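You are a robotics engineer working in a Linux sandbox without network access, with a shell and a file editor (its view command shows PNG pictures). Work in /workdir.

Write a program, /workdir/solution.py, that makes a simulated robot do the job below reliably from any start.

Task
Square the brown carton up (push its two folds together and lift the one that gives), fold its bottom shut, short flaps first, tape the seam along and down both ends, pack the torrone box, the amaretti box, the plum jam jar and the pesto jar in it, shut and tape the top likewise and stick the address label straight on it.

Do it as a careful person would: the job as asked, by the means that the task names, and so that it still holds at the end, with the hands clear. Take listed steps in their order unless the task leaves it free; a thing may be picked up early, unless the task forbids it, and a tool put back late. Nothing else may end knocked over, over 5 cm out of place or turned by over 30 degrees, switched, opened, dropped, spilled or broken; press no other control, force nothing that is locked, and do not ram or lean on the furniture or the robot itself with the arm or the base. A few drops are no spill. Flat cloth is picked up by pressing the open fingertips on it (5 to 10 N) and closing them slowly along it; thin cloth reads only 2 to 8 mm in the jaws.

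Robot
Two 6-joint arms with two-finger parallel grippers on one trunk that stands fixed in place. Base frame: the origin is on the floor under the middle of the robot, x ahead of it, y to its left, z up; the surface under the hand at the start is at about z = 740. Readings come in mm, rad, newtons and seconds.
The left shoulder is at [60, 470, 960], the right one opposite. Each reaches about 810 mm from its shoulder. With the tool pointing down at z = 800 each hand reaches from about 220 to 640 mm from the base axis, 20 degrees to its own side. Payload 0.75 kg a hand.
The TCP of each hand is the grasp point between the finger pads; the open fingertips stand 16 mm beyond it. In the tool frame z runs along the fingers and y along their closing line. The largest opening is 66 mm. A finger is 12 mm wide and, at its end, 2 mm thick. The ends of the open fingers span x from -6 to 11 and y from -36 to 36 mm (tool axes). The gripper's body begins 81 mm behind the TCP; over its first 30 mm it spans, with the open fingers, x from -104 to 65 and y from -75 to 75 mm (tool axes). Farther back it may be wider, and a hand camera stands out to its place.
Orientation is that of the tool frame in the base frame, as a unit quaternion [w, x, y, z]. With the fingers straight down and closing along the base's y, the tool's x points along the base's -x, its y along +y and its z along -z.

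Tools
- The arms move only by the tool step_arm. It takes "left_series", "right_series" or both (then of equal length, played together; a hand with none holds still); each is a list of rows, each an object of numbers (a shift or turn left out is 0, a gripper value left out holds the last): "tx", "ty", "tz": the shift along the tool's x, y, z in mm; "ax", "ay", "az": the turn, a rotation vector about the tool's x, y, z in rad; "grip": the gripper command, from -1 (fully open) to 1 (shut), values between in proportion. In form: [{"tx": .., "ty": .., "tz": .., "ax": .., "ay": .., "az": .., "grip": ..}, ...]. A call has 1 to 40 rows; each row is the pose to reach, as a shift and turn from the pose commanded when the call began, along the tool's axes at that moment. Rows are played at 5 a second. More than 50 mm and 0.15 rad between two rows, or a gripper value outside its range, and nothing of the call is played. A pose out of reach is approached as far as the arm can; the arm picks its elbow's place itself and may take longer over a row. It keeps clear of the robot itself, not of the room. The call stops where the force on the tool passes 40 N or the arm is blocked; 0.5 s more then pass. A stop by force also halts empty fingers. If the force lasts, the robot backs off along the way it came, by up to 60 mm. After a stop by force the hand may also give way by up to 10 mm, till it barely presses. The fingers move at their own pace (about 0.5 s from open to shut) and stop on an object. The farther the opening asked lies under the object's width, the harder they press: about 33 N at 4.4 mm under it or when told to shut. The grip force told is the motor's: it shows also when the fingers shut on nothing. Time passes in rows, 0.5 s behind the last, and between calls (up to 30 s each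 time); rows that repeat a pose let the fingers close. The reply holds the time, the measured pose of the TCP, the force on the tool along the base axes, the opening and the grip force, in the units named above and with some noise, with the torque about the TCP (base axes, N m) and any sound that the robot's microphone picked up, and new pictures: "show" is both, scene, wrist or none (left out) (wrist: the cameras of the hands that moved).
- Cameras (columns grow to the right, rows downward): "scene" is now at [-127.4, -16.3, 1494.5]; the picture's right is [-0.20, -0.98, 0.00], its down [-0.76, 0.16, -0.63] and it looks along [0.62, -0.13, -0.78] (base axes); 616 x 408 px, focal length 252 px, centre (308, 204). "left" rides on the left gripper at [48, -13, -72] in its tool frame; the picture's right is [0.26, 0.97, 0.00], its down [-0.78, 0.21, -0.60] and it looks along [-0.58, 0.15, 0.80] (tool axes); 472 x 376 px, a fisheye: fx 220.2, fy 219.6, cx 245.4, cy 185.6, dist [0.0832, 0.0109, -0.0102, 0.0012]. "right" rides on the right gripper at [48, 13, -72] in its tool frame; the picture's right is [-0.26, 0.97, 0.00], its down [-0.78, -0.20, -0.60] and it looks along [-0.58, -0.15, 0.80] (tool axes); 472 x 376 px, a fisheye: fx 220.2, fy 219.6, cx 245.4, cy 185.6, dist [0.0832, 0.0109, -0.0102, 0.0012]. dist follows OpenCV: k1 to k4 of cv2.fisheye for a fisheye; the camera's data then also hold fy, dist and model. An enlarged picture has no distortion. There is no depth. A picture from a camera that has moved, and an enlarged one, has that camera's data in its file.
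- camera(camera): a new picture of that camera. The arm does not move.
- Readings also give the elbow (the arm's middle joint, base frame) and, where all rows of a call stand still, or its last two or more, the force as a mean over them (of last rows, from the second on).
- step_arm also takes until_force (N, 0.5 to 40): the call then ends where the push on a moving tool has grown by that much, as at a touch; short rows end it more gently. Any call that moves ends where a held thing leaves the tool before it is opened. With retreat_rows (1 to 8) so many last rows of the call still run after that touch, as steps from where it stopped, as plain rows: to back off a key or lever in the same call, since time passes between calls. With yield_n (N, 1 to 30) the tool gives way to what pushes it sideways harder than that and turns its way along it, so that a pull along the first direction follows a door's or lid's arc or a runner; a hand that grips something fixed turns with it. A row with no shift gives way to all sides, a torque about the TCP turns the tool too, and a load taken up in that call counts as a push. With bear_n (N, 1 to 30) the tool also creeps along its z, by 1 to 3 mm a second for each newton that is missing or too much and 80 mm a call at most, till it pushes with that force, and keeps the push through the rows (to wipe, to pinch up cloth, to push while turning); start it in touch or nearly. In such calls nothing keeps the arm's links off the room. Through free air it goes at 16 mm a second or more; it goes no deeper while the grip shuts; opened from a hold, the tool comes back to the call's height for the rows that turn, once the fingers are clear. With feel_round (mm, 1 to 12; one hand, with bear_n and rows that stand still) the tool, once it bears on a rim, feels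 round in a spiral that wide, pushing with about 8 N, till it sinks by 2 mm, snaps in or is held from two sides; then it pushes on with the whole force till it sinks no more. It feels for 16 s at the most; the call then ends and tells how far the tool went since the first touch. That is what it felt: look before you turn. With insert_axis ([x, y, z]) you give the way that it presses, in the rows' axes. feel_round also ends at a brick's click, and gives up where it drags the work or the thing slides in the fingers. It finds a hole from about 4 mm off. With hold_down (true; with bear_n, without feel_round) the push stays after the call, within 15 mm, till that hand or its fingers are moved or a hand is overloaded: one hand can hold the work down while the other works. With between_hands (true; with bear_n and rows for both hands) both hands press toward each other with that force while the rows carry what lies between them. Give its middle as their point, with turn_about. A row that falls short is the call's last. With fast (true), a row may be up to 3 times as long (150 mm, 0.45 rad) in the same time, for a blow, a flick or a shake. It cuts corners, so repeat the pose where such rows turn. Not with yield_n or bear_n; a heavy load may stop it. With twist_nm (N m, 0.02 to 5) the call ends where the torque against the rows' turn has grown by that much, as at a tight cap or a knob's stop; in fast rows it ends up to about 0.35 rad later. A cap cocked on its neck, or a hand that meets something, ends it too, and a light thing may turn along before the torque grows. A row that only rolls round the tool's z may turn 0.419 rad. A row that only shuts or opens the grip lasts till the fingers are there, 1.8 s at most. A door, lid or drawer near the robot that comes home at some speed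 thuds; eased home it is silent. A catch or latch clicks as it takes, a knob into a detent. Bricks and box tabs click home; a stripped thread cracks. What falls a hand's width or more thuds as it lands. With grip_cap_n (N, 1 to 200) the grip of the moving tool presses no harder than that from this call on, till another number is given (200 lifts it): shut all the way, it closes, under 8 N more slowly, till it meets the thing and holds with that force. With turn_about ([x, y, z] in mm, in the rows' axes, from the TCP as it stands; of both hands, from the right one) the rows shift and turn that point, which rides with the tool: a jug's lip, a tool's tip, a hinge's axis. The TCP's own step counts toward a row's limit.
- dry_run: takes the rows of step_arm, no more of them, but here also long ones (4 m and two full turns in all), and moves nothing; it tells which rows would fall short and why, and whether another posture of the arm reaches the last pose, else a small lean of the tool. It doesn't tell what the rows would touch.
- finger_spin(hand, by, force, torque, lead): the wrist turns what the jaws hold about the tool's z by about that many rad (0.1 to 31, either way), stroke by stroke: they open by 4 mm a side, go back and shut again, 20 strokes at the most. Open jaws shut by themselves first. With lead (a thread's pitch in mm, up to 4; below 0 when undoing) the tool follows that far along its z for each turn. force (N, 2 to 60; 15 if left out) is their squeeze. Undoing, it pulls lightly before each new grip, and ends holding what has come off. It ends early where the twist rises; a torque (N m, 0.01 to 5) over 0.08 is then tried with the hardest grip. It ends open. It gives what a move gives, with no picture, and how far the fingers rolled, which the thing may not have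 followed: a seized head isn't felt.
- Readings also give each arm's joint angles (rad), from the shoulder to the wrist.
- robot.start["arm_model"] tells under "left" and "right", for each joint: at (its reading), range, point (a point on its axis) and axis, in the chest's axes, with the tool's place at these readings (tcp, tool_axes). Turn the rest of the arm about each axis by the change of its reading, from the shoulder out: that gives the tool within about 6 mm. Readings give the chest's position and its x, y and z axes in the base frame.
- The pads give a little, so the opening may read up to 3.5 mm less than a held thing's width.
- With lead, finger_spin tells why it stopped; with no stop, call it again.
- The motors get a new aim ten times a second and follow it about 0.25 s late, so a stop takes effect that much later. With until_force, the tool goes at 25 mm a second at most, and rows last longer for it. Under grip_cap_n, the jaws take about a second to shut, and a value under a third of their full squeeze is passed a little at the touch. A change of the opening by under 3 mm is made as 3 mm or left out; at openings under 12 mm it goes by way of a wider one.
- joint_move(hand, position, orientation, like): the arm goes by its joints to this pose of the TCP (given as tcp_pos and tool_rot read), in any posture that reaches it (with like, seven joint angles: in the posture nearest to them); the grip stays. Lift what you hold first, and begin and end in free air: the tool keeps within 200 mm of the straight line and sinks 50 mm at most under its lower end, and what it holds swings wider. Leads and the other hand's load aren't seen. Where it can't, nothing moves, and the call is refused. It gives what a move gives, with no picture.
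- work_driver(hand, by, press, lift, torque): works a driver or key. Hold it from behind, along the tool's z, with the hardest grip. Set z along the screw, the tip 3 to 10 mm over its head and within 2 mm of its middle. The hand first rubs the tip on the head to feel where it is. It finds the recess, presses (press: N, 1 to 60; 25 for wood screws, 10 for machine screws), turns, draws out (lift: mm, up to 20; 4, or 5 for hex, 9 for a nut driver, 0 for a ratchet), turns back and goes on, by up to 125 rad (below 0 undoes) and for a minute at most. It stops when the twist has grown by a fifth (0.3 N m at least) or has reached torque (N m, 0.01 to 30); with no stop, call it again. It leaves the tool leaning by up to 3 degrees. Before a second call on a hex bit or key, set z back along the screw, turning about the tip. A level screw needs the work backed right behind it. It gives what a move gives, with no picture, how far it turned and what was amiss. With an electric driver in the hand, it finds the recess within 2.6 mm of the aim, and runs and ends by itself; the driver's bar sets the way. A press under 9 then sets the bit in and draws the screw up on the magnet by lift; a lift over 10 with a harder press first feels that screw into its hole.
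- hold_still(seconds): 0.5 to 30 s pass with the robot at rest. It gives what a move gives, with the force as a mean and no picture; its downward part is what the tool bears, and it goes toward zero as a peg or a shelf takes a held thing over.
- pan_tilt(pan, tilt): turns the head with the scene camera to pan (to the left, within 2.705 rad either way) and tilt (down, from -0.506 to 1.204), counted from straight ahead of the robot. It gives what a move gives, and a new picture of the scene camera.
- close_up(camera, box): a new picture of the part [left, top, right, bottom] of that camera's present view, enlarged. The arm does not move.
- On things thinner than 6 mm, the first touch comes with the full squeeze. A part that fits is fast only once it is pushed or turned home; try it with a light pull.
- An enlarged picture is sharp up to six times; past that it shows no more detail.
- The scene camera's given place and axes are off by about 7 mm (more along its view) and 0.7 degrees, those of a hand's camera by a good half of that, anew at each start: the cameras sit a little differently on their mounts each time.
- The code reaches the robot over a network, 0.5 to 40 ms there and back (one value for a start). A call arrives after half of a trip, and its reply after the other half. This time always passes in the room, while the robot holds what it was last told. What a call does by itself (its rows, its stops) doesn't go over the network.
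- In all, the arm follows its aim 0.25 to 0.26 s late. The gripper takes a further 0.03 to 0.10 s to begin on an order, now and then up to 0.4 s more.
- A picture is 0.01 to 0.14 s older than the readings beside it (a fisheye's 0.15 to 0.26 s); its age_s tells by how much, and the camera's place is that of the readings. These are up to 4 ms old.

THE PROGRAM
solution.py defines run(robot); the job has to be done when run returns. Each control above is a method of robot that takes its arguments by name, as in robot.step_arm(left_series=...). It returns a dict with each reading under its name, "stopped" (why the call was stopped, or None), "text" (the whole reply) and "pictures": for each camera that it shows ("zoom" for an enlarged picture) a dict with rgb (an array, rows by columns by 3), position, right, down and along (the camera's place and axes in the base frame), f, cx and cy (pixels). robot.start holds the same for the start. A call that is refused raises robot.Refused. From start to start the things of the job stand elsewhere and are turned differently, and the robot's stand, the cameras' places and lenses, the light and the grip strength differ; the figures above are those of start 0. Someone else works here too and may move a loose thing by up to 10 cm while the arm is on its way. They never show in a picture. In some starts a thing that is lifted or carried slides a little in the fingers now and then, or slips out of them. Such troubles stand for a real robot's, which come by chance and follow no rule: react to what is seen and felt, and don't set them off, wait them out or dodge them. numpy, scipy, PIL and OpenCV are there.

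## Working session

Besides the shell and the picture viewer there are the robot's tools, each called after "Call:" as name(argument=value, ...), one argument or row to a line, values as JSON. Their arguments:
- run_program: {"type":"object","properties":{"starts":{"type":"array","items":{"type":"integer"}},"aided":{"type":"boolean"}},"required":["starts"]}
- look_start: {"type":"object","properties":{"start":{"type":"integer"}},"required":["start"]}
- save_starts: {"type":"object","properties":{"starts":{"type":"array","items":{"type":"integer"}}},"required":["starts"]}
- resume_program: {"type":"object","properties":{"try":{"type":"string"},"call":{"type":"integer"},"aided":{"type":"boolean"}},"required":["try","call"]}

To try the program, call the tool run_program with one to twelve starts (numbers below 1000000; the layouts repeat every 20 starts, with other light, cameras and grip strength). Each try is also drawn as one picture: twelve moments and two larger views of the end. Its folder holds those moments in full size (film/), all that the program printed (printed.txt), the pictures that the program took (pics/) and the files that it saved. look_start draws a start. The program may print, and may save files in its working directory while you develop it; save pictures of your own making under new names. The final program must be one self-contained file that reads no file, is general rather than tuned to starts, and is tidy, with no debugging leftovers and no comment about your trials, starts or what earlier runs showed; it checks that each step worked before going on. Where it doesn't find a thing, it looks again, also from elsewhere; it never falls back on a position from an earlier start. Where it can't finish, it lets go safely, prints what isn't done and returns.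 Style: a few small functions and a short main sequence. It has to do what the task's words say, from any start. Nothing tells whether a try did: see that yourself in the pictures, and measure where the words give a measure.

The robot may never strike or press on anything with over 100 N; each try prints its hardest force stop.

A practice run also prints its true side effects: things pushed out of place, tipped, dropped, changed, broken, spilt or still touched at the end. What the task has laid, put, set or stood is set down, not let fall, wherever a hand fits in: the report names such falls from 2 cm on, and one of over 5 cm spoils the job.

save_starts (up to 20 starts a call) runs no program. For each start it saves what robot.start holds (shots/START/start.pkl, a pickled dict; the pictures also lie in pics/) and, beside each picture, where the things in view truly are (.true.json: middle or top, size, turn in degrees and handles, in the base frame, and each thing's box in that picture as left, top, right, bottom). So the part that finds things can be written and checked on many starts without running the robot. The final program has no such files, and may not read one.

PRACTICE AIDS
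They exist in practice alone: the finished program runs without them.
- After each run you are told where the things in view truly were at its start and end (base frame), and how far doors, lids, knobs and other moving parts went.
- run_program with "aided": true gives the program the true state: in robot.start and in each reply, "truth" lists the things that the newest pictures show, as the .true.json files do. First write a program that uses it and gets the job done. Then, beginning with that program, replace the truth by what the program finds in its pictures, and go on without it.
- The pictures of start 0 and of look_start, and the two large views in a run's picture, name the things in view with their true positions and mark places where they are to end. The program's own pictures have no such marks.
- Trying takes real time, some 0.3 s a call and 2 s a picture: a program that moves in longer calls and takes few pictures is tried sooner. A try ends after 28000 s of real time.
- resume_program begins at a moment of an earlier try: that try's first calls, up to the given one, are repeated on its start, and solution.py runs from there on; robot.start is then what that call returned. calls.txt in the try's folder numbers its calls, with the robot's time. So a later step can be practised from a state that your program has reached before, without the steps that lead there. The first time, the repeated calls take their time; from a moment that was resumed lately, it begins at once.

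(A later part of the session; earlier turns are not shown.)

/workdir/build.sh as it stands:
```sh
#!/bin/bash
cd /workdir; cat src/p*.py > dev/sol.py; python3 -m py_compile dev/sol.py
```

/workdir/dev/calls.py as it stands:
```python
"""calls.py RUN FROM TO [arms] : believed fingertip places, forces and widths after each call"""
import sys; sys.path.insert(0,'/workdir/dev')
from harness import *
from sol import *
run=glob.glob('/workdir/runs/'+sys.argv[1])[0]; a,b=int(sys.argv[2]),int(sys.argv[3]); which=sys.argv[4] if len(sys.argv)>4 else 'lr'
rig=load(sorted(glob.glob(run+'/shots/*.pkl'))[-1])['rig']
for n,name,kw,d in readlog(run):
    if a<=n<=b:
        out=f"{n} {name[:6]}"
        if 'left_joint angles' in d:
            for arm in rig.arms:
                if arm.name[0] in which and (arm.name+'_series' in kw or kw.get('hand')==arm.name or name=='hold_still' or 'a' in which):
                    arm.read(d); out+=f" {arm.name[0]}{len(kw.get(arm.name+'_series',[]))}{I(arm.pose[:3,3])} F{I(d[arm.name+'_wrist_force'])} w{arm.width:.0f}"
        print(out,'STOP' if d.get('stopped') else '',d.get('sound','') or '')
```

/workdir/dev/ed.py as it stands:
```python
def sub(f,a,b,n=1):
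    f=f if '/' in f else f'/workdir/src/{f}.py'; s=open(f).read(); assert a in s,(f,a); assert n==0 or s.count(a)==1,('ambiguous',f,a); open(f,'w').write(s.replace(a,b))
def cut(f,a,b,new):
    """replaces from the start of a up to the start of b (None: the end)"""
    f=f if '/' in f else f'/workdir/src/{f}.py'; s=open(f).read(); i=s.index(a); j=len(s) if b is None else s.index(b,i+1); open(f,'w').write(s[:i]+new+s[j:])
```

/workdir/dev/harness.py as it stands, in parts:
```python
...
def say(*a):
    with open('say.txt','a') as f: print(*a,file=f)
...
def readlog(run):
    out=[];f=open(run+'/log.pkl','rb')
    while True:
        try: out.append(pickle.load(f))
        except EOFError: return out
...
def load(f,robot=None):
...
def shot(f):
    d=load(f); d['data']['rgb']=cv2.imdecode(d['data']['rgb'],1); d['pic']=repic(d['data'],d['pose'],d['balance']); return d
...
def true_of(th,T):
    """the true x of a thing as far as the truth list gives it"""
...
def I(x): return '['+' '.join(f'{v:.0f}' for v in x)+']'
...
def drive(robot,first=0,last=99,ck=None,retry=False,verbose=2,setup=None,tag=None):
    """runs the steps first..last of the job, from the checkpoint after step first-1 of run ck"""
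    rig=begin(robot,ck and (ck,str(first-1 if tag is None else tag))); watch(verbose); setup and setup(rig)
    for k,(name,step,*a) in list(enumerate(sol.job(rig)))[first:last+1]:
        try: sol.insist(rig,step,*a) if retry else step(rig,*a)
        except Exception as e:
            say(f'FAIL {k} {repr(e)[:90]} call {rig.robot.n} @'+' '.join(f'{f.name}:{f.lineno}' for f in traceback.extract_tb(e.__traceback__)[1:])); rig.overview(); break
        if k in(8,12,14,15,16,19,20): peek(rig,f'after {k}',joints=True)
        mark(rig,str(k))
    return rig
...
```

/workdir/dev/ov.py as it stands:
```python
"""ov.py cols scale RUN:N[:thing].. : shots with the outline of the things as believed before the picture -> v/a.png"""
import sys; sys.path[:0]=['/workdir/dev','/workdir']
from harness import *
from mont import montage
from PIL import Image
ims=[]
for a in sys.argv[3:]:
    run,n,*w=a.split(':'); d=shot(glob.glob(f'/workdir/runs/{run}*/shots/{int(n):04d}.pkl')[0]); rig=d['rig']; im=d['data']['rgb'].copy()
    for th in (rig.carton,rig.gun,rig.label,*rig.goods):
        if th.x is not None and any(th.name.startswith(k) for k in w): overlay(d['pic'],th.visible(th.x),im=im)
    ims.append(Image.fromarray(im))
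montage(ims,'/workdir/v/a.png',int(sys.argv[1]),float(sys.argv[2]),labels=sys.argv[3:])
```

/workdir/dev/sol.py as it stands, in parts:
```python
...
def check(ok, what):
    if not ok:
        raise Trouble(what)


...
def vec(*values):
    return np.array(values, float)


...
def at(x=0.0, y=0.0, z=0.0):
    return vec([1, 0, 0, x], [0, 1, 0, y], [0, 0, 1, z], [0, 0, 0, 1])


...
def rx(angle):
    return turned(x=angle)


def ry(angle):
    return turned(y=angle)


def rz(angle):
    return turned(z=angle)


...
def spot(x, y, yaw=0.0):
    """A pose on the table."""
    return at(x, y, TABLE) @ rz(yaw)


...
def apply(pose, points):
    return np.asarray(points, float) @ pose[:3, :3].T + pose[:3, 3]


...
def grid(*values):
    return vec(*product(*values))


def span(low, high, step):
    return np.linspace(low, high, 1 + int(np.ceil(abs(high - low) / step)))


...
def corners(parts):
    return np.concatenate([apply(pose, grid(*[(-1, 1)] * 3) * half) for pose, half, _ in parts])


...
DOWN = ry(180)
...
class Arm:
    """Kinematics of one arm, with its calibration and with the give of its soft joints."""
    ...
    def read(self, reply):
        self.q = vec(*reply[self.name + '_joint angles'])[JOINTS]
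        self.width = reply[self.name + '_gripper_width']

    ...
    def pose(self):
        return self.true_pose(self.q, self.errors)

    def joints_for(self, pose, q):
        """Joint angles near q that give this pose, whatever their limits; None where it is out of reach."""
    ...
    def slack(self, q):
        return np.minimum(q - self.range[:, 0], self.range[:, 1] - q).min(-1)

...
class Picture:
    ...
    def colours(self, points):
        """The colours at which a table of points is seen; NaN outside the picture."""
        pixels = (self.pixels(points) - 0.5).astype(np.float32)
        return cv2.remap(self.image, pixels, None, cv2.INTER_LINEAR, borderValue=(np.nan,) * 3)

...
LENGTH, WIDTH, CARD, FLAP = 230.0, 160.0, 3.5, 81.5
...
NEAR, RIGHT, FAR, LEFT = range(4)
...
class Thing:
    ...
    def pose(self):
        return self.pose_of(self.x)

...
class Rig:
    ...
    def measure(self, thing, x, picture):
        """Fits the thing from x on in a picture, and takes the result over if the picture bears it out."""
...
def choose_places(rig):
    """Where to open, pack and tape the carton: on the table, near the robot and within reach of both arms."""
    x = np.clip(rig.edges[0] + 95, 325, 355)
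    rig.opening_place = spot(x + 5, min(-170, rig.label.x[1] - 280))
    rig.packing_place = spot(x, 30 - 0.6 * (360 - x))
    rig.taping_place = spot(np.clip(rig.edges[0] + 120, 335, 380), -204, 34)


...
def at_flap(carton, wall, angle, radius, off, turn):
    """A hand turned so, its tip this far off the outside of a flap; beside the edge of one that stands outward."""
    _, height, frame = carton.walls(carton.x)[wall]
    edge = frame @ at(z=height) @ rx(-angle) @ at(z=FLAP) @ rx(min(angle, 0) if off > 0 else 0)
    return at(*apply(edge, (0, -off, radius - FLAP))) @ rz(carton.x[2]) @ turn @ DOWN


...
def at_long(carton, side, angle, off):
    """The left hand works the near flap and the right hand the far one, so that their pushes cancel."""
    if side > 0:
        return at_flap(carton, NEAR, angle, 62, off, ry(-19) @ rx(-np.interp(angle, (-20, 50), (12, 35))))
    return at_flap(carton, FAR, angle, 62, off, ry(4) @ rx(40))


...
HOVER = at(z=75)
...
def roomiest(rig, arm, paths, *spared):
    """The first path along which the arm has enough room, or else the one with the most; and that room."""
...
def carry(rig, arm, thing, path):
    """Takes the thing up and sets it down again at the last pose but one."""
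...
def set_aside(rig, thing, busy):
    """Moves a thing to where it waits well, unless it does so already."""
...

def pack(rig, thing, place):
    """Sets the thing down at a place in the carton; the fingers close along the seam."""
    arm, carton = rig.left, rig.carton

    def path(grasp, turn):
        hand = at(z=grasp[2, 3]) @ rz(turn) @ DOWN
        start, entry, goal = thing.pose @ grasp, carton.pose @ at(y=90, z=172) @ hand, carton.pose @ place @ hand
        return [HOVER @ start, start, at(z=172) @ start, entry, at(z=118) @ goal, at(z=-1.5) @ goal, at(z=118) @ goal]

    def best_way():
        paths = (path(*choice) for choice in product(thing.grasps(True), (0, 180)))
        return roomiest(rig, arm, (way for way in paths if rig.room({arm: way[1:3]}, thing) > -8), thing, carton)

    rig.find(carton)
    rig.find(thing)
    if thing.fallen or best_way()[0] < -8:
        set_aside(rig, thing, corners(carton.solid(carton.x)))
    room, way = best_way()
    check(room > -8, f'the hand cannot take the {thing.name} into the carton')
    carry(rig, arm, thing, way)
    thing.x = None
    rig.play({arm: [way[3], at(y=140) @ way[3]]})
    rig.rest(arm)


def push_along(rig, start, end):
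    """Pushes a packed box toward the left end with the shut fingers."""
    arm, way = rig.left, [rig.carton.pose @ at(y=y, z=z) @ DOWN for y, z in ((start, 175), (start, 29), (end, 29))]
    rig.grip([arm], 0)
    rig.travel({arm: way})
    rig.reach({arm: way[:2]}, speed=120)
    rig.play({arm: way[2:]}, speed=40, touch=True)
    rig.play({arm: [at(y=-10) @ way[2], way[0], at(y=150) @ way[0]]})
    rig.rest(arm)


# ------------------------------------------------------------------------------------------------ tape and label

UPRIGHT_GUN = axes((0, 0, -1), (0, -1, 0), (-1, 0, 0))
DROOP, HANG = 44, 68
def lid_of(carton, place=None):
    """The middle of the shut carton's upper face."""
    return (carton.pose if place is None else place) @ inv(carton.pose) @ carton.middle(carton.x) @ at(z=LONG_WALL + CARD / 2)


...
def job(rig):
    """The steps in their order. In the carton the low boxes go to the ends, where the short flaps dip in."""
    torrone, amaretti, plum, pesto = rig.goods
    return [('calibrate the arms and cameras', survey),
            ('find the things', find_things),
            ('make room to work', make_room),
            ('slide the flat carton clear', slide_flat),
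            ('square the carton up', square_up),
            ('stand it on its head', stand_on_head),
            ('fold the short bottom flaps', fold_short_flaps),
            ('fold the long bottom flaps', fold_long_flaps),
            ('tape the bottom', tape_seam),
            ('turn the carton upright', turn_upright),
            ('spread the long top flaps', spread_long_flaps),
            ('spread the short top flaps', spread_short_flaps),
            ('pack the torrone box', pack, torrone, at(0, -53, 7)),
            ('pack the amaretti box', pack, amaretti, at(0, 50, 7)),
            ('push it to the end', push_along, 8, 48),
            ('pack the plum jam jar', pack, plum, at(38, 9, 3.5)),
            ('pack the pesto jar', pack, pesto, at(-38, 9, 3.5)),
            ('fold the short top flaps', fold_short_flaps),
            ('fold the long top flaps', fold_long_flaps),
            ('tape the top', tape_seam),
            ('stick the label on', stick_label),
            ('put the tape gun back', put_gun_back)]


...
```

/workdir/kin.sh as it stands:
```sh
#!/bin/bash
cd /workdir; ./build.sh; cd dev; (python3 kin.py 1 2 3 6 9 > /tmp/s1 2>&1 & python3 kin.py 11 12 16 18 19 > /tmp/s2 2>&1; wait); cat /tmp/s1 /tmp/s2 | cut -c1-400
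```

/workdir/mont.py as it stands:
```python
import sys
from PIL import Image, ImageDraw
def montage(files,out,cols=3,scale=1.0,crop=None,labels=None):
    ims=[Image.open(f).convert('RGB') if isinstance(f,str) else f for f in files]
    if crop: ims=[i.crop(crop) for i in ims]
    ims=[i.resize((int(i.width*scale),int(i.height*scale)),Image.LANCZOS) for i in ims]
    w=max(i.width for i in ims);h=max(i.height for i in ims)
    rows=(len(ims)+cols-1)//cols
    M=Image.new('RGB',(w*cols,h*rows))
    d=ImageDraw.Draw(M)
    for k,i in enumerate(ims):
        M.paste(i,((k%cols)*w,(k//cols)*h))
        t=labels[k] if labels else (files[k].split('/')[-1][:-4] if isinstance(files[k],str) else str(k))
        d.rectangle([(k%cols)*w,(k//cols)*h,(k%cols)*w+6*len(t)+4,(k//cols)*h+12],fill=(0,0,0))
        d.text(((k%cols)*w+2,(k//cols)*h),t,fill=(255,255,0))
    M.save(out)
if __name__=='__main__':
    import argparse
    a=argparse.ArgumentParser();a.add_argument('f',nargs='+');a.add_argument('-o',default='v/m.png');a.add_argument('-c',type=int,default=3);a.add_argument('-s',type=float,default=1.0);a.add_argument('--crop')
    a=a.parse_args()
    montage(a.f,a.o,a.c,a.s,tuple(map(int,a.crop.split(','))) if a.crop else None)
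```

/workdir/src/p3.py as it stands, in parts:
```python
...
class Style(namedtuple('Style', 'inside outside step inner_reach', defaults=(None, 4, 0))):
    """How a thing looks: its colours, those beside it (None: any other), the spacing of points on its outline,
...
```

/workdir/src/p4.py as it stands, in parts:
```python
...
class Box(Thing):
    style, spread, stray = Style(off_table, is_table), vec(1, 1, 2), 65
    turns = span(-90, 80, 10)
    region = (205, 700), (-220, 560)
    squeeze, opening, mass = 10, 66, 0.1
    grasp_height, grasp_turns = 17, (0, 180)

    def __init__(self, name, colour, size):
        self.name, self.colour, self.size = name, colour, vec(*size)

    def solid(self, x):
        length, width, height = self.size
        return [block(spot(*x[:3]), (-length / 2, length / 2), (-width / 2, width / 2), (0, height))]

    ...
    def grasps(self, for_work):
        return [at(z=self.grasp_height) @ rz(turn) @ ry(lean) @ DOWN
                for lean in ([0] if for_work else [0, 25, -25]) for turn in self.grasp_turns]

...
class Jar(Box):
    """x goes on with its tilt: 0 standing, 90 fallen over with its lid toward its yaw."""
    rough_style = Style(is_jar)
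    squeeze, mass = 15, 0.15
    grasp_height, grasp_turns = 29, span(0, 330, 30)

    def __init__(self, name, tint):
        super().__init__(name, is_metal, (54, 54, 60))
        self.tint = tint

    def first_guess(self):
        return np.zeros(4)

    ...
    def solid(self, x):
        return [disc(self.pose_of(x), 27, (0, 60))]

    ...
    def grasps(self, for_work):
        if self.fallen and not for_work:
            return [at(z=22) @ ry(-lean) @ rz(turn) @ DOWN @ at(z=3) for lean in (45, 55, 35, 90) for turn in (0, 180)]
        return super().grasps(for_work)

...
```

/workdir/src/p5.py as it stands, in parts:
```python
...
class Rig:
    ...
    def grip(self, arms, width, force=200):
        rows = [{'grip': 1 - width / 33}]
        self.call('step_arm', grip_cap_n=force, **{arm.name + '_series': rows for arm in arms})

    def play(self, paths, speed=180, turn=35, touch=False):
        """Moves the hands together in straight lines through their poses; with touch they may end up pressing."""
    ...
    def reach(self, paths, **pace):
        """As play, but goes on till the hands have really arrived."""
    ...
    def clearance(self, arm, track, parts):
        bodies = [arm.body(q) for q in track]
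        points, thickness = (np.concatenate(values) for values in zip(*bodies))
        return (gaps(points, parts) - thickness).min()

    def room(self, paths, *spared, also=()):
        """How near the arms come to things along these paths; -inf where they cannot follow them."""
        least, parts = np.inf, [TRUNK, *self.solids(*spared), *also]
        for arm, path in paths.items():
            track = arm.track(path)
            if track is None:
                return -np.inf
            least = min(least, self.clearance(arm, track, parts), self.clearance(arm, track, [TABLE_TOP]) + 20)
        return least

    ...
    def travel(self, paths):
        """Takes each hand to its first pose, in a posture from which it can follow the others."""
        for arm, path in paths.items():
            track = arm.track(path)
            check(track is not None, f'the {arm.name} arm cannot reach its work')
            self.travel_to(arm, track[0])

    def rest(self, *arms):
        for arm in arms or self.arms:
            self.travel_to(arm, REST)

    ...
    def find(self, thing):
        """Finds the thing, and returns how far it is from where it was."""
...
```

```bash
cd /workdir; python3 - <<'E'
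import sys; sys.path.insert(0,'dev')
from ed import *
sub('p4',"Style(off_table, is_table), vec(1, 1, 2), 65","Style(off_table, is_table), vec(1, 1, 2), 65")
sub('p4',"    style, spread, stray = Style(off_table, is_table), vec(1, 1, 2), 65\n","    style, spread = Style(off_table, is_table), vec(1, 1, 2)\n    stray, enough = 65, 0.45\n")
sub('p4',"grasp_height, grasp_turns = 29, span(0, 330, 30)","grasp_height, grasp_turns = 20, span(0, 330, 30)")
cut('p8','def pack(rig, thing, place):',None,'''def pack(rig, thing, place):
    """Sets the thing down at a place in the carton; the fingers close along the seam."""
    arm, carton = rig.left, rig.carton

    def path(grasp, turn):
        hand = at(z=grasp[2, 3]) @ rz(turn) @ DOWN
        start, entry, goal = thing.pose @ grasp, carton.pose @ at(y=90, z=172) @ hand, carton.pose @ place @ hand
        above = carton.pose @ at(place[0, 3], max(place[1, 3], -15), 125) @ hand
        return [HOVER @ start, start, at(z=172) @ start, entry, above, at(z=-1.5) @ goal, above]

    def best_way():
        paths = (path(*choice) for choice in product(thing.grasps(True), (0, 180)))
        return roomiest(rig, arm, (way for way in paths if rig.room({arm: way[1:3]}, thing) > -8), thing)

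    rig.rest(arm)
    rig.find(carton)
    rig.find(thing)
    if thing.fallen or best_way()[0] < -8:
        set_aside(rig, thing, corners(carton.solid(carton.x)))
    room, way = best_way()
    check(room > -8, f'the hand cannot take the {thing.name} into the carton')
    carry(rig, arm, thing, way)
    thing.x = None
    rig.play({arm: [way[3], at(y=140) @ way[3]]})


def push_to_end(rig, arm, box):
    """With the shut fingers of the hand on that side, pushes a packed box from its flap's edge to the end wall."""
    start, end = 28 - box.thickness / 2, LENGTH / 2 - box.thickness - 6
    rig.rest()
    rig.find(rig.carton)
    way = [rig.carton.pose @ at(y=y * arm.side, z=z) @ DOWN
           for y, z in ((150, 190), (start, 175), (start, 26), (end, 26), (end - 10, 26))]
    rig.grip([arm], 0)
    rig.travel({arm: way})
    rig.reach({arm: way[1:3]}, speed=120)
    rig.play({arm: way[3:]}, speed=40, touch=True)
    rig.play({arm: way[1::-1]})
''')
sub('p9','''            ('pack the torrone box', pack, torrone, at(0, -53, 7)),
            ('pack the amaretti box', pack, amaretti, at(0, 50, 7)),
            ('push it to the end', push_along, 8, 48),
            ('pack the plum jam jar', pack, plum, at(38, 9, 3.5)),
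            ('pack the pesto jar', pack, pesto, at(-38, 9, 3.5)),
''','''            ('pack the torrone box', pack, torrone, at(0, -46, 7)),
            ('push it to the right end', push_to_end, rig.right, torrone),
            ('pack the amaretti box', pack, amaretti, at(0, 46, 7)),
            ('push it to the left end', push_to_end, rig.left, amaretti),
            ('pack the plum jam jar', pack, plum, at(38, -3, 3.5)),
            ('pack the pesto jar', pack, pesto, at(-38, -3, 3.5)),
''')
sub('p7','''        return at_flap(carton, NEAR, angle, 62, off, ry(-19) @ rx(-np.interp(angle, (-20, 50), (12, 35))))
    return at_flap(carton, FAR, angle, 62, off, ry(4) @ rx(40))
''','''        return at_flap(carton, NEAR, angle, 62, off, at(y=-30) @ ry(-19) @ rx(-np.interp(angle, (-20, 50), (12, 35))))
    return at_flap(carton, FAR, angle, 62, off, at(y=-30) @ ry(4) @ rx(40))
''')
sub('p6',"spot(x, 30 - 0.6 * (360 - x))","spot(x, 38 - 0.6 * (360 - x))")
E
sed -i 's/if k in(8,12,14,15,16,19,20)/if k in(8,13,15,16,17,20,21)/' dev/harness.py
sed -n 50,70p dev/kin.py; ./kin.sh 2>&1 | cut -c1-330
```

```text
        F.near={}; t=F.t
        try: step(rig,*a)
        except (Trouble,AssertionError) as e: out.append(f'FAIL {k} {name}: {e} @'+' '.join(f'{f.name}:{f.lineno}' for f in traceback.extract_tb(e.__traceback__)[1:-1])); break
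        own=a[0].name[:6] if a and isinstance(a[0],Thing) else 'tape g' if 'tape' in name else 'label' if 'label' in name else ''
        low=' '.join(f'{c}={v:.0f}@{l}' for c,(v,l) in F.near.items() if (v<-10 and 'tape' not in name if 'table' in c else v<8) and c[2:]!=own)
        if low and k>1: out.append(f'[{k} {low}]')
        if k==5 and 'V' in os.environ: out.append(str([th.x[:3].round().astype(int).tolist() for th in (rig.gun,*rig.goods)]).replace(' ',''))
    print(n,f'sim {F.t:.0f}s {F.n} calls cpu {time.time()-t0:.0f}s',' '.join(out),flush=True)
1 sim 1003s 449 calls cpu 18s [2 r:tape g=-0@1523 l:torron=-1@1523 l:plum j=-0@1523 l:pesto =-0@1523] [21 l:bend=8@1903]
2 sim 1042s 472 calls cpu 22s [2 r:tape g=-5@1531 l:trunk=8@1522 l:torron=-1@1523 l:amaret=-6@1593 l:plum j=-0@1523 l:pesto =-0@1523] [10 l:trunk=5@1444]
3 sim 1028s 464 calls cpu 20s [2 r:tape g=-0@1523 l:bend=7@1531 l:label=2@1522 l:torron=-1@1523 l:amaret=-1@1523 l:plum j=-0@1523 l:pesto =-0@1523] [10 l:trunk=5@1444]
6 sim 1021s 463 calls cpu 19s [2 r:tape g=-0@1523 l:label=7@1540 l:torron=-1@1523 l:amaret=-1@1523 l:plum j=-0@1523 l:pesto =-0@1523] [10 l:trunk=5@1444]
9 sim 1020s 462 calls cpu 18s [2 r:tape g=-0@1523 l:torron=-1@1523 l:amaret=-1@1523 l:plum j=-0@1523 l:pesto =-0@1523] [10 l:trunk=5@1444]
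11 sim 1034s 466 calls cpu 20s [2 r:tape g=-0@1523 l:trunk=8@1522 l:label=2@1540 l:torron=-1@1523 l:amaret=-1@1523 l:plum j=-0@1523 l:pesto =-0@1523] [10 l:trunk=5@1444] [21 l:trunk=0@1876]
12 sim 647s 289 calls cpu 11s [2 r:tape g=-0@1523 l:bend=3@1531 l:torron=-1@1523 l:amaret=-1@1523 l:plum j=-0@1523 l:pesto =-0@1523] FAIL 14 pack the amaretti box: the left arm cannot follow its path @pack:1670 carry:1536 take:1522 reach:887 play:859 plan:290 lenient:45
16 sim 1020s 462 calls cpu 20s [2 r:tape g=-0@1523 l:trunk=8@1522 l:torron=-1@1523 l:amaret=-1@1523 l:plum j=-0@1523 l:pesto =-0@1523] [10 l:trunk=5@1444]
18 sim 1023s 461 calls cpu 21s [2 r:tape g=-0@1523 l:torron=-1@1523 l:amaret=-1@1523 l:plum j=-0@1523 l:pesto =-0@1523]
19 sim 1027s 465 calls cpu 18s [2 r:tape g=-0@1523 l:torron=-1@1523 l:amaret=-6@1593 l:plum j=-0@1523 l:pesto =-0@1523] [10 l:trunk=5@1444]
```

```bash
cd /workdir; sed -i 's/(start, 26), (end, 26), (end - 10, 26))/(start, 28), (end, 28), (end - 10, 28))/' src/p8.py; ./build.sh; cd dev; cat > /tmp/dbg.py <<'E'
import sys; sys.path.insert(0,'/workdir/dev'); sys.argv=['kin','12']
import sol, numpy as np
old=sol.Arm.plan
def plan(s,poses):
    try: return old(s,poses)
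    except sol.Trouble:
        q=s.q; print('q',np.degrees(q).round(),'pose',s.pose[:3,3].round(),'range',np.degrees(s.range).round().tolist())
        for p in poses:
            q2=s.joints_for(p,q); print(p[:3,3].round(),None if q2 is None else np.degrees(q2).round()); q=q if q2 is None else q2
        raise
sol.Arm.plan=plan
exec(open('/workdir/dev/kin.py').read())
E
python3 /tmp/dbg.py | cut -c1-200
```

```text
q [   6.   15.  114.   -0.   51. -174.] pose [426. 429. 826.] range [[-175.0, 175.0], [-104.0, 70.0], [2.0, 178.0], [-175.0, 175.0], [-105.0, 126.0], [-175.0, 175.0]]
[427. 430. 815.] [   6.   17.  115.   -0.   49. -174.]
[429. 430. 803.] [   6.   18.  115.   -0.   47. -174.]
[430. 430. 792.] [   6.   20.  115.   -0.   44. -174.]
12 sim 647s 289 calls cpu 11s [2 r:tape g=-0@1523 l:bend=3@1531 l:torron=-1@1523 l:amaret=-1@1523 l:plum j=-0@1523 l:pesto =-0@1523] FAIL 14 pack the amaretti box: the left arm cannot follow its path 
```

```bash
cd /workdir; python3 - <<'E'
import sys; sys.path.insert(0,'dev')
from ed import *
sub('p5','''        """How near the arms come to things along these paths; -inf where they cannot follow them."""
''','''        """How near the arms come to things or to their joints' limits along these paths; -inf beyond their reach."""
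''')
sub('p5','''            least = min(least, self.clearance(arm, track, parts), self.clearance(arm, track, [TABLE_TOP]) + 20)
''','''            least = min(least, self.clearance(arm, track, parts), self.clearance(arm, track, [TABLE_TOP]) + 20,
                        150 * arm.slack(track).min() - 12)
''')
sub('p8','''    room, way = best_way()
''','''    room, way = best_way()
    print(thing.name, round(room), end=' ')
''')
E
./kin.sh 2>&1 | sed 's/\[2 [^]]*\]//' | cut -c1-330; sed -i '/print(thing.name, round/d' src/p8.py
```

```text
torrone box -1 amaretti box -1 plum jam jar 5 pesto jar 5 1 sim 1004s 449 calls cpu 18s  [21 l:bend=8@1905]
torrone box -1 amaretti box -1 plum jam jar 5 pesto jar 5 2 sim 1037s 471 calls cpu 21s  [10 l:trunk=5@1445]
torrone box -1 amaretti box -1 plum jam jar 5 pesto jar 5 3 sim 1023s 463 calls cpu 19s  [10 l:trunk=5@1445]
torrone box -1 amaretti box -1 plum jam jar 5 pesto jar 5 6 sim 1021s 463 calls cpu 19s  [10 l:trunk=5@1445]
torrone box -1 amaretti box -1 plum jam jar 5 pesto jar 5 9 sim 1020s 462 calls cpu 19s  [10 l:trunk=5@1445]
torrone box -1 amaretti box -1 plum jam jar 5 pesto jar 5 11 sim 1034s 466 calls cpu 21s  [10 l:trunk=5@1445] [21 l:trunk=0@1878]
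torrone box -1 amaretti box -1 plum jam jar 5 pesto jar 5 12 sim 1016s 460 calls cpu 19s 
torrone box -1 amaretti box -1 plum jam jar 5 pesto jar 5 16 sim 1020s 462 calls cpu 20s  [10 l:trunk=5@1445]
torrone box -1 amaretti box -1 plum jam jar 5 pesto jar 5 18 sim 1023s 461 calls cpu 20s 
torrone box -1 amaretti box -1 plum jam jar 5 pesto jar 5 19 sim 1027s 465 calls cpu 18s  [10 l:trunk=5@1445]
```

```bash
cd /workdir; python3 - <<'E'
import sys; sys.path.insert(0,'dev')
from ed import *
sub('p8','''        paths = (path(*choice) for choice in product(thing.grasps(True), (0, 180)))
        return roomiest(rig, arm, (way for way in paths if rig.room({arm: way[1:3]}, thing) > -8), thing)
''','''        ways = (path(*choice) for choice in product(thing.grasps(True), (0, 180)))
        ways = (way for way in ways if all(rig.room({arm: part}, thing) > -8 for part in (way[1:3], way[4:6])))
        return roomiest(rig, arm, ways, thing, carton)
''')
E
./build.sh; L=""; for s in 0 1 3 4 7 10 13; do n=$(grep '\* .* after 8' runs/087_start$s/say.txt | awk '{print $2}'); L="$L 087_start$s/:$n"; done; for s in 3 10; do for k in 19 20; do n=$(grep "\* .* after $k" runs/087_start$s/say.txt | awk '{print $2}'); L="$L 087_start$s/:$n"; done; done; echo $L; sed -i "s#glob.glob(f'/workdir/runs/{run}\*/shots#glob.glob(f'/workdir/runs/{run if run[-1]==\"/\" else run+\"*/\"}shots#" dev/ov.py; python3 dev/ov.py 4 0.7 $L 084_start2/:$(ls runs/084_start2/shots | tail -4 | head -1 | cut -c1-4)
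```

```text
087_start0/:433 087_start1/:424 087_start3/:467 087_start4/:487 087_start7/:456 087_start10/:452 087_start13/:481 087_start3/:906 087_start3/:948 087_start10/:861 087_start10/:902
```

View /workdir/v/a.png

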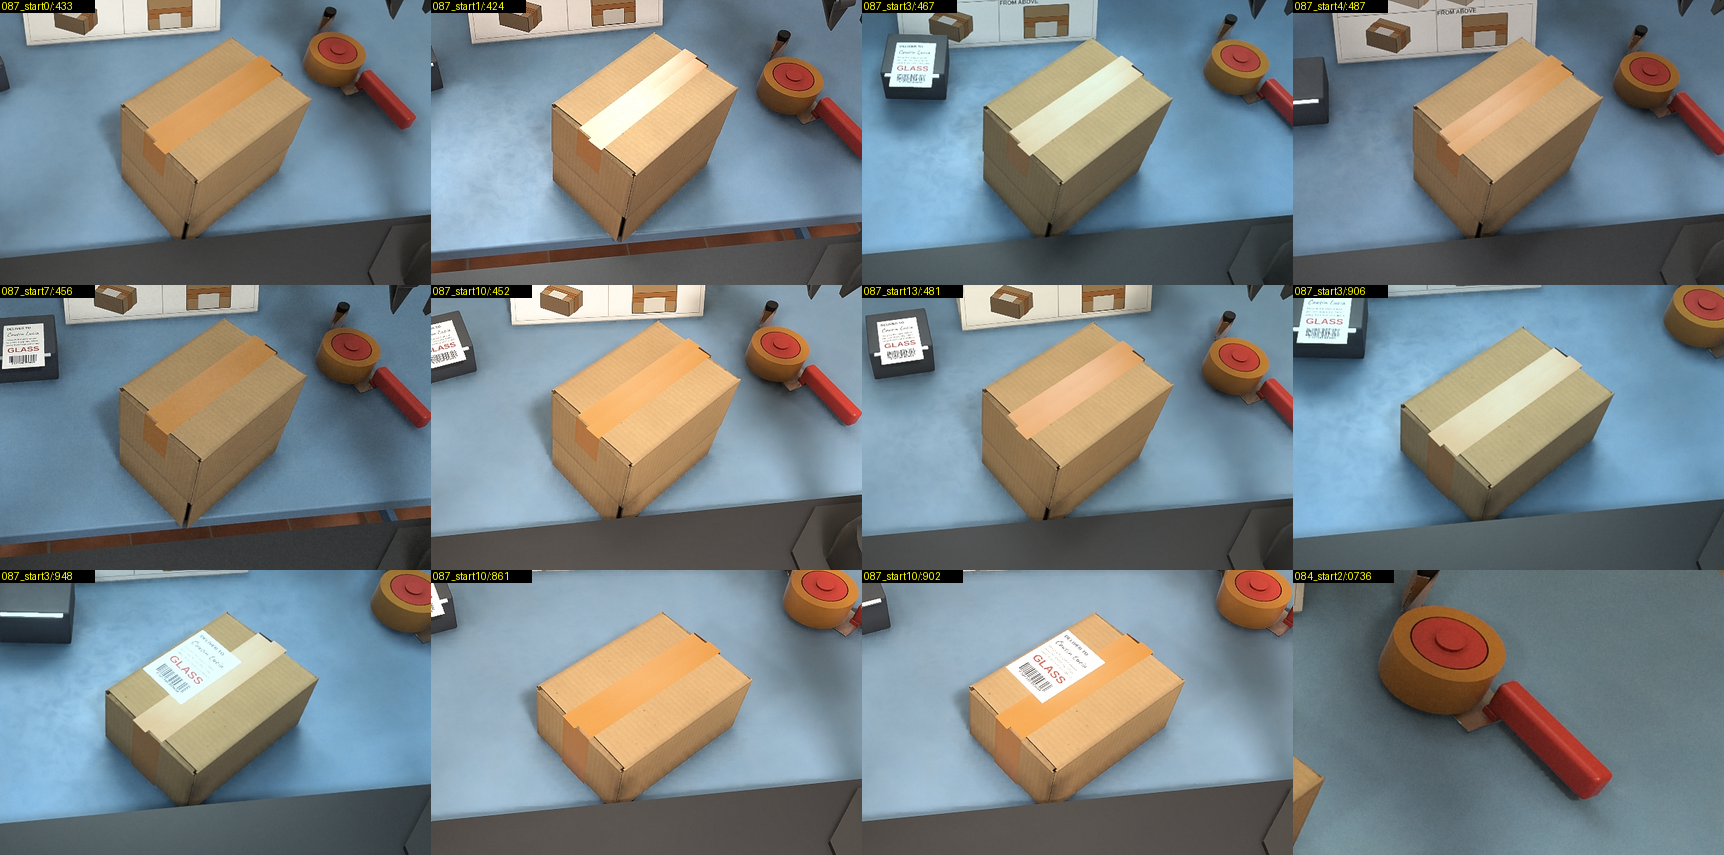

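```bash
cd /workdir; cat > dev/stroke.py <<'E'
"""stroke.py RUN : believed roller places in the lid's frame after each call of the taping, and the carton's true shift"""
import sys; sys.path.insert(0,'/workdir/dev')
from harness import *
from sol import *
for run in sorted(glob.glob('/workdir/runs/'+sys.argv[1]+'*')):
    S={int(f[-8:-4]):f for f in glob.glob(run+'/shots/*.pkl')}; ns=sorted(S); out=''; on=False; c0=None; cache={}
    def nxt(n):
        m=next((k for k in ns if k>n),ns[-1])
        if m not in cache: cache[m]=load(S[m])
        return cache[m]
    for n,name,kw,d in readlog(run):
        if n<250: continue
        rig=nxt(n)['rig']
        if n in S and 'C' in nxt(n-1)['T'] and c0 is not None:
            t=true_of(rig.carton,nxt(n-1)['T']); out+=' C'+I(np.r_[apply(rz(-c0[2]),np.r_[(t-c0)[:2],0])[:2],t[2]-c0[2]])
            if not rig.right.held: print(run[-7:],out); out=''; c0=None
        if not(rig.right.held is rig.gun and rig.right.mass and rig.carton.x[4]>80): continue
        if c0 is None:
            p=nxt(n-1) if n in S else None
            if p and 'C' in p['T']: c0=true_of(rig.carton,p['T'])
            continue
        if 'right_series' in kw and len(kw['right_series'])>3:
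            a=rig.right; a.read(d); p=apply(inv(lid_of(rig.carton))@a.pose@rig.gun.in_hand,(0,0,0))
            if abs(p[1])<150 and p[2]<20: out+=f' {n}'+I(p)
E
python3 dev/stroke.py 087
```

```text
_start0  C[0 0 0] 398[3 -132 -7] C[0 0 0] 405[6 -16 13] 412[6 106 13] 413[-1 138 -4] 419[-1 124 -55] C[-1 1 0]
_start1  C[-1 -1 -0] 386[3 -150 -51] 389[-1 -132 -2] C[-1 -1 -0] 396[5 -16 11] 403[6 107 12] 404[-1 141 -6] 410[0 122 -55] C[5 -6 3]
start10  C[0 0 0] 417[2 -134 -6] C[0 0 0] 424[4 -16 13] 431[6 107 13] 432[-1 141 -6] 438[0 123 -51] C[2 -2 1]
start10  C[0 0 -0] 827[4 -133 -6] C[0 0 -0] C[0 0 -0] 833[9 -14 12] 840[12 109 13] 841[4 140 -7] C[0 0 -0] C[0 0 -0] 847[-3 125 -51] C[0 0 -0] C[0 0 -0]
start13  C[-1 1 -0] 446[3 -129 -7] C[-1 1 -0] C[-1 1 -0] 453[4 -13 11] 460[8 109 12] 461[1 142 -5] C[-1 1 -0] C[-1 1 -0] 467[0 124 -51] C[-1 1 -0] C[-1 1 -0]
_start3  C[0 0 0] 433[1 -130 -8] C[0 0 0] 440[5 -17 12] 447[8 106 12] 448[0 139 -9] 453[-0 123 -51] C[-1 1 0]
_start3  C[0 0 0] 873[4 -129 -9] 874[-0 -105 20] C[0 0 0] C[0 0 0] 879[7 -16 13] 885[10 107 13] 886[-1 138 -9] C[0 0 0] C[0 0 0] 892[-2 126 -53] C[0 0 0] C[0 0 0]
_start4  C[-1 1 -0] 455[3 -133 -7] C[-1 1 -0] 462[4 -16 11] 468[6 105 12] 469[0 140 -6] 473[0 123 -51] C[-1 1 -0]
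_start5  C[0 -0 -0] 415[0 -132 -5] C[0 -0 -0] 421[3 -14 11] 428[8 94 11] 429[0 141 -8] C[5 2 -2] 435[-2 133 -49] C[1 -7 -1] C[1 -7 -1]
_start7  C[1 -1 -0] 421[4 -132 -5] C[1 -1 -0] 428[3 -16 13] 435[6 108 13] 436[0 141 -3] 442[-1 123 -55] C[7 -4 4]
```

```bash
cd /workdir; cat > dev/tapeprof.py <<'E'
import sys; sys.path[:0]=['/workdir/dev','/workdir']
from harness import *
from sol import *
import re
ims=[]
for run in sorted(sum((glob.glob('/workdir/runs/'+a+'*') for a in sys.argv[1:]),[])):
    for n,k in re.findall(r'\* (\d+) after (8|19|20) ',open(run+'/say.txt').read()):
        if k=='20' and '087' in run or k=='19' and '087' not in run: continue
        d=shot(f'{run}/shots/{int(n):04d}.pkl'); rig=d['rig']; pic=d['pic']; c=rig.carton; ok=rig.measure(c,c.x,pic); lid=lid_of(c)
        def prof(frame,along):
            col=np.log(pic.colours(apply(frame,grid(along,span(-54,54,3),[0]).reshape(len(along),-1,3)[...,[1,0,2]]))+6); u=np.abs(span(-54,54,3))
            return col[:,u<16].mean(1)-col[:,u>34].mean(1)
        w=prof(lid@at(0,118.5)@rx(-90),span(10,80,10)); t=prof(lid,span(-100,100,25))
        print(run[-7:],n,ok,'wall w',I(100*(w[:,0]-w[:,2])),'top |d|',I(100*np.abs(t).max(1)))
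        P=grid(span(-80,80,1),span(0,100,1),[0]).reshape(161,101,3).transpose(1,0,2); ims.append(np.nan_to_num(pic.colours(apply(lid@at(0,118.5)@rx(-90),P))))
ims+=[0*ims[0]]*(-len(ims)%6); cv2.imwrite('/workdir/v/a.png',np.clip(np.vstack([np.hstack(ims[i:i+6]) for i in range(0,len(ims),6)])[...,::-1]*1.3,0,255).astype(np.uint8))
E
python3 dev/tapeprof.py 087
```

```text
_start0 433 True wall w [40 34 33 32 30 20 -0 -0] top |d| [39 27 20 19 17 14 12 15 20]
_start1 424 True wall w [33 30 30 28 27 18 -0 0] top |d| [24 34 38 41 46 50 50 47 42]
start10 452 True wall w [36 31 30 30 27 21 -0 0] top |d| [22 13 9 8 6 6 8 17 23]
start10 861 True wall w [30 24 23 21 21 20 18 15] top |d| [28 23 17 14 12 16 24 34 36]
start13 481 True wall w [6 -0 -0 -1 -0 -0 -0 -0] top |d| [9 12 18 21 20 20 19 12 12]
_start3 467 True wall w [17 15 15 14 12 8 -0 -0] top |d| [38 48 49 45 43 45 40 36 30]
_start3 906 True wall w [22 22 21 21 20 20 22 18] top |d| [37 40 40 40 42 41 35 32 25]
_start4 487 True wall w [32 28 27 26 23 16 -0 -0] top |d| [24 12 12 12 13 18 20 14 12]
_start5 449 True wall w [0 -0 -0 -0 -0 -0 0 0] top |d| [13 13 9 12 21 1 13 13 19]
_start7 456 True wall w [44 40 42 41 40 20 0 0] top |d| [27 23 19 14 11 11 12 21 25]
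```

View /workdir/v/a.png

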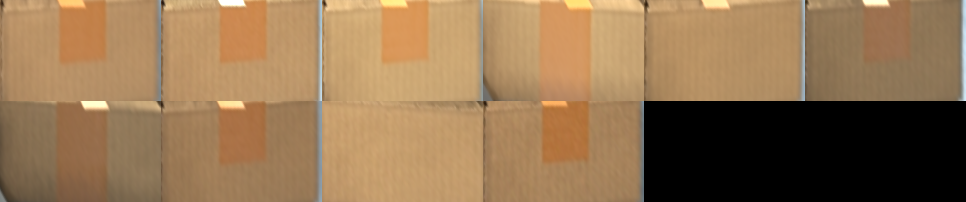

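```bash
cd /workdir; ls runs/084_start8 runs/087_start4; grep -rih "fell\|fall\|slip" runs/08*/printed.txt runs/08*/calls.txt 2>/dev/null | head; python3 - <<'E'
import sys; sys.path.insert(0,'/workdir/dev')
from harness import *
last=None
for n,name,kw,d in readlog('/workdir/runs/087_start4'):
    for t in d.get('truth',[]):
        if t['name']=='address label' and t['centre']!=last: last=t['centre']; print(n,last,t['yaw'])
for run in sorted(glob.glob('/workdir/runs/08[0-7]*')):
    s=[(n,str(d['sound'])[:40]) for n,name,kw,d in readlog(run) if d.get('sound')]
    s+=[(n,d['stopped'][:60]) for n,name,kw,d in readlog(run) if d.get('stopped') and 'left hand' in d['stopped'] and 'held' in d['stopped']]
    if s: print(run[-11:],s)
E
python3 dev/calls.py 087_start10 776 792 r; python3 dev/calls.py 084_start8 222 232 l
```

```text
runs/084_start8:
calls.txt
ck_0.pkl
film
film.png
log.pkl
pics
printed.txt
say.txt
shots
sol_used.py
solution.py

runs/087_start4:
calls.txt
ck_0.pkl
ck_1.pkl
ck_10.pkl
ck_11.pkl
ck_12.pkl
ck_13.pkl
ck_14.pkl
ck_2.pkl
ck_3.pkl
ck_4.pkl
ck_5.pkl
ck_6.pkl
ck_7.pkl
ck_8.pkl
ck_9.pkl
film
film.png
log.pkl
pics
printed.txt
say.txt
shots
sol_used.py
solution.py
0 [505.0, 140.0, 815.0] -90.0
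224 [508.0, 135.0, 858.0] -78.0
225 [387.0, 514.0, 846.0] 110.0
226 [381.0, 510.0, 845.0] 111.0
227 [361.0, 493.0, 779.0] 85.0
228 [360.0, 492.0, 777.0] 83.0
229 [354.0, 492.0, 777.0] 85.0
230 [372.0, 508.0, 828.0] 109.0
231 [375.0, 511.0, 827.0] 111.0
234 [376.0, 511.0, 828.0] 111.0
235 [363.0, 349.0, 839.0] 71.0
236 [274.0, 194.0, 862.0] 41.0
239 [268.0, 196.0, 821.0] 42.0
240 [268.0, 195.0, 820.0] 43.0
243 [265.0, 199.0, 788.0] 70.0
244 [262.0, 195.0, 788.0] 72.0
245 [264.0, 193.0, 865.0] 36.0
246 [414.0, 546.0, 865.0] 40.0
247 [421.0, 542.0, 866.0] 48.0
248 [420.0, 543.0, 796.0] 44.0
249 [420.0, 542.0, 794.0] 42.0
250 [416.0, 543.0, 793.0] 42.0
251 [417.0, 544.0, 787.0] 43.0
252 [418.0, 550.0, 786.0] 43.0
253 [419.0, 549.0, 861.0] 45.0
254 [419.0, 549.0, 862.0] 44.0
256 [418.0, 549.0, 862.0] 44.0
257 [419.0, 549.0, 863.0] 44.0
258 [414.0, 337.0, 862.0] 43.0
259 [407.0, 345.0, 861.0] 45.0
260 [409.0, 344.0, 861.0] 46.0
261 [412.0, 344.0, 821.0] 43.0
262 [411.0, 344.0, 821.0] 43.0
263 [412.0, 344.0, 821.0] 43.0
264 [411.0, 350.0, 788.0] 72.0
265 [409.0, 351.0, 788.0] 84.0
266 [409.0, 351.0, 789.0] 73.0
267 [410.0, 343.0, 791.0] 41.0
268 [413.0, 339.0, 803.0] 42.0
269 [333.0, 467.0, 816.0] 63.0
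270 [329.0, 467.0, 811.0] 64.0
272 [329.0, 467.0, 810.0] 63.0
273 [328.0, 468.0, 805.0] 63.0
274 [326.0, 474.0, 803.0] 58.0
275 [343.0, 515.0, 858.0] 52.0
276 [298.0, 504.0, 839.0] 5.0
277 [293.0, 502.0, 839.0] 2.0
278 [302.0, 514.0, 838.0] 6.0
279 [302.0, 486.0, 838.0] 6.0
280 [302.0, 485.0, 838.0] 6.0
281 [347.0, 1.0, 818.0] -63.0
282 [359.0, 5.0, 812.0] -64.0
284 [359.0, -3.0, 793.0] -49.0
285 [359.0, -10.0, 794.0] -23.0
287 [364.0, -14.0, 791.0] -6.0
288 [357.0, -112.0, 790.0] -1.0
289 [354.0, -115.0, 793.0] -2.0
290 [379.0, -35.0, 846.0] -24.0
292 [377.0, -35.0, 846.0] -27.0
294 [377.0, -35.0, 845.0] -30.0
296 [398.0, -27.0, 842.0] -47.0
297 [365.0, 22.0, 792.0] 52.0
298 [299.0, 8.0, 799.0] 108.0
301 [314.0, 6.0, 777.0] 107.0
302 [316.0, 6.0, 776.0] 107.0
304 [303.0, 2.0, 740.0] 105.0
305 [303.0, 4.0, 741.0] 105.0
306 [303.0, 4.0, 742.0] 105.0
311 [307.0, -7.0, 741.0] 102.0
312 [307.0, -5.0, 741.0] 102.0
313 [314.0, 4.0, 741.0] 104.0
314 [315.0, 6.0, 742.0] 106.0
315 [314.0, 5.0, 742.0] 105.0
316 [309.0, -1.0, 742.0] 102.0
317 [304.0, 59.0, 801.0] 89.0
318 [304.0, 60.0, 801.0] 86.0
319 [301.0, 60.0, 800.0] 98.0
321 [317.0, 52.0, 784.0] 112.0
322 [316.0, 53.0, 785.0] 109.0
324 [315.0, 10.0, 742.0] 104.0
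325 [316.0, 8.0, 742.0] 105.0
326 [317.0, 7.0, 742.0] 105.0
327 [319.0, 0.0, 740.0] 104.0
328 [320.0, 0.0, 740.0] 104.0
329 [321.0, 0.0, 740.0] 104.0
330 [320.0, 173.0, 876.0] 106.0
331 [319.0, 173.0, 876.0] 107.0
332 [318.0, 173.0, 876.0] 107.0
333 [319.0, 174.0, 876.0] 107.0
334 [318.0, 174.0, 876.0] 107.0
337 [313.0, 175.0, 875.0] 108.0
338 [520.0, 216.0, 790.0] 2.0
339 [519.0, 216.0, 790.0] 1.0
/080_start6 [(541, 'stopped in row 6 (left hand): the held thing left the tool; ')]
/084_start4 [(154, 'stopped in row 5 (left hand): the held thing left the tool; ')]
/084_start8 [(224, 'stopped in row 1 (left hand): the held thing left the tool; ')]
776 joint_ r0[465 -582 837] F[-7 3 0] w45  
777 hold_s r0[466 -582 837] F[-6 2 0] w45  
778 camera  
779 step_a r3[466 -583 797] F[1 -0 2] w45  
780 hold_s r0[466 -583 797] F[2 0 3] w45  
781 camera  
782 step_a r3[466 -583 761] F[0 0 2] w45  
783 step_a r1[467 -584 762] F[5 -2 -3] w45  
784 step_a r1[467 -582 763] F[0 -1 -5] w45  
785 step_a r1[467 -582 763] F[4 -1 0] w22  
786 step_a r1[466 -582 763] F[1 -0 0] w22  
787 step_a r18[518 -568 874] F[0 -0 -0] w0 STOP 
788 step_a  
789 step_a  
790 step_a r1[517 -569 874] F[-1 0 0] w8  
791 step_a r8[516 -569 1005] F[-2 -0 -2] w8  
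792 joint_  
222 step_a l1[241 105 781] F[-1 3 -0] w49  
223 step_a l5[241 105 858] F[-1 1 -4] w49  
224 step_a l16[262 114 863] F[-1 2 -1] w21 STOP 
225 step_a l1[262 114 863] F[-1 1 -1] w66  
226 step_a l8[261 114 991] F[0 0 -3] w66  
227 step_a  
228 joint_ l0[402 466 1025] F[6 -0 3] w66  
229 joint_  
230 close_  
231 close_  
232 close_  
```

```bash
cd /workdir; python3 dev/calls.py 087_start4 192 226 l | grep -v "camera\|hold_s\|close"; ls runs/087_start4/shots | awk -F. '$1>190 && $1<230' | tr '\n' ' '; python3 dev/ov.py 3 0.8 $(ls runs/087_start4/shots | awk -F. '$1>196 && $1<230 {print "087_start4/:"$1":label:amar"}' | head -6)
```

```text
192 joint_ l0[496 266 904] F[2 -2 -3] w66  
193 joint_ l0[389 138 833] F[-6 6 2] w66  
196 step_a l3[393 141 792] F[0 0 4] w66  
199 step_a l3[389 141 757] F[-9 8 7] w65  
200 step_a l1[390 140 757] F[-13 9 8] w64  
201 step_a l1[389 139 757] F[-11 6 6] w64  
202 step_a l1[395 137 757] F[-10 9 1] w54  
203 step_a l6[400 144 849] F[0 -1 -6] w54  
204 step_a l5[393 144 765] F[0 -0 0] w54  
205 step_a l3[394 142 757] F[-6 8 4] w54  
206 step_a l1[389 139 757] F[-2 -0 1] w65  
207 step_a l8[390 123 884] F[0 -0 -4] w66  
208 step_a  
209 step_a  
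210 joint_ l0[395 472 1026] F[6 -1 2] w66  
211 joint_  
213 step_a l1[394 472 1025] F[6 -0 2] w66  
214 joint_ l0[392 144 833] F[-7 8 0] w66  
217 step_a l3[395 144 792] F[0 -1 2] w66  
220 step_a l3[390 141 759] F[-5 -0 7] w65  
221 step_a l1[390 140 758] F[-10 4 8] w65  
222 step_a l1[390 141 758] F[-14 5 9] w64  
223 step_a l1[394 142 756] F[-6 -0 9] w54  
224 step_a l6[407 158 846] F[0 -0 -6] w54  
225 step_a l26[466 463 852] F[8 1 -5] w54  
226 step_a l1[461 460 852] F[7 3 -4] w54  
0195.pkl 0198.pkl 0212.pkl 0216.pkl 0219.pkl 
```

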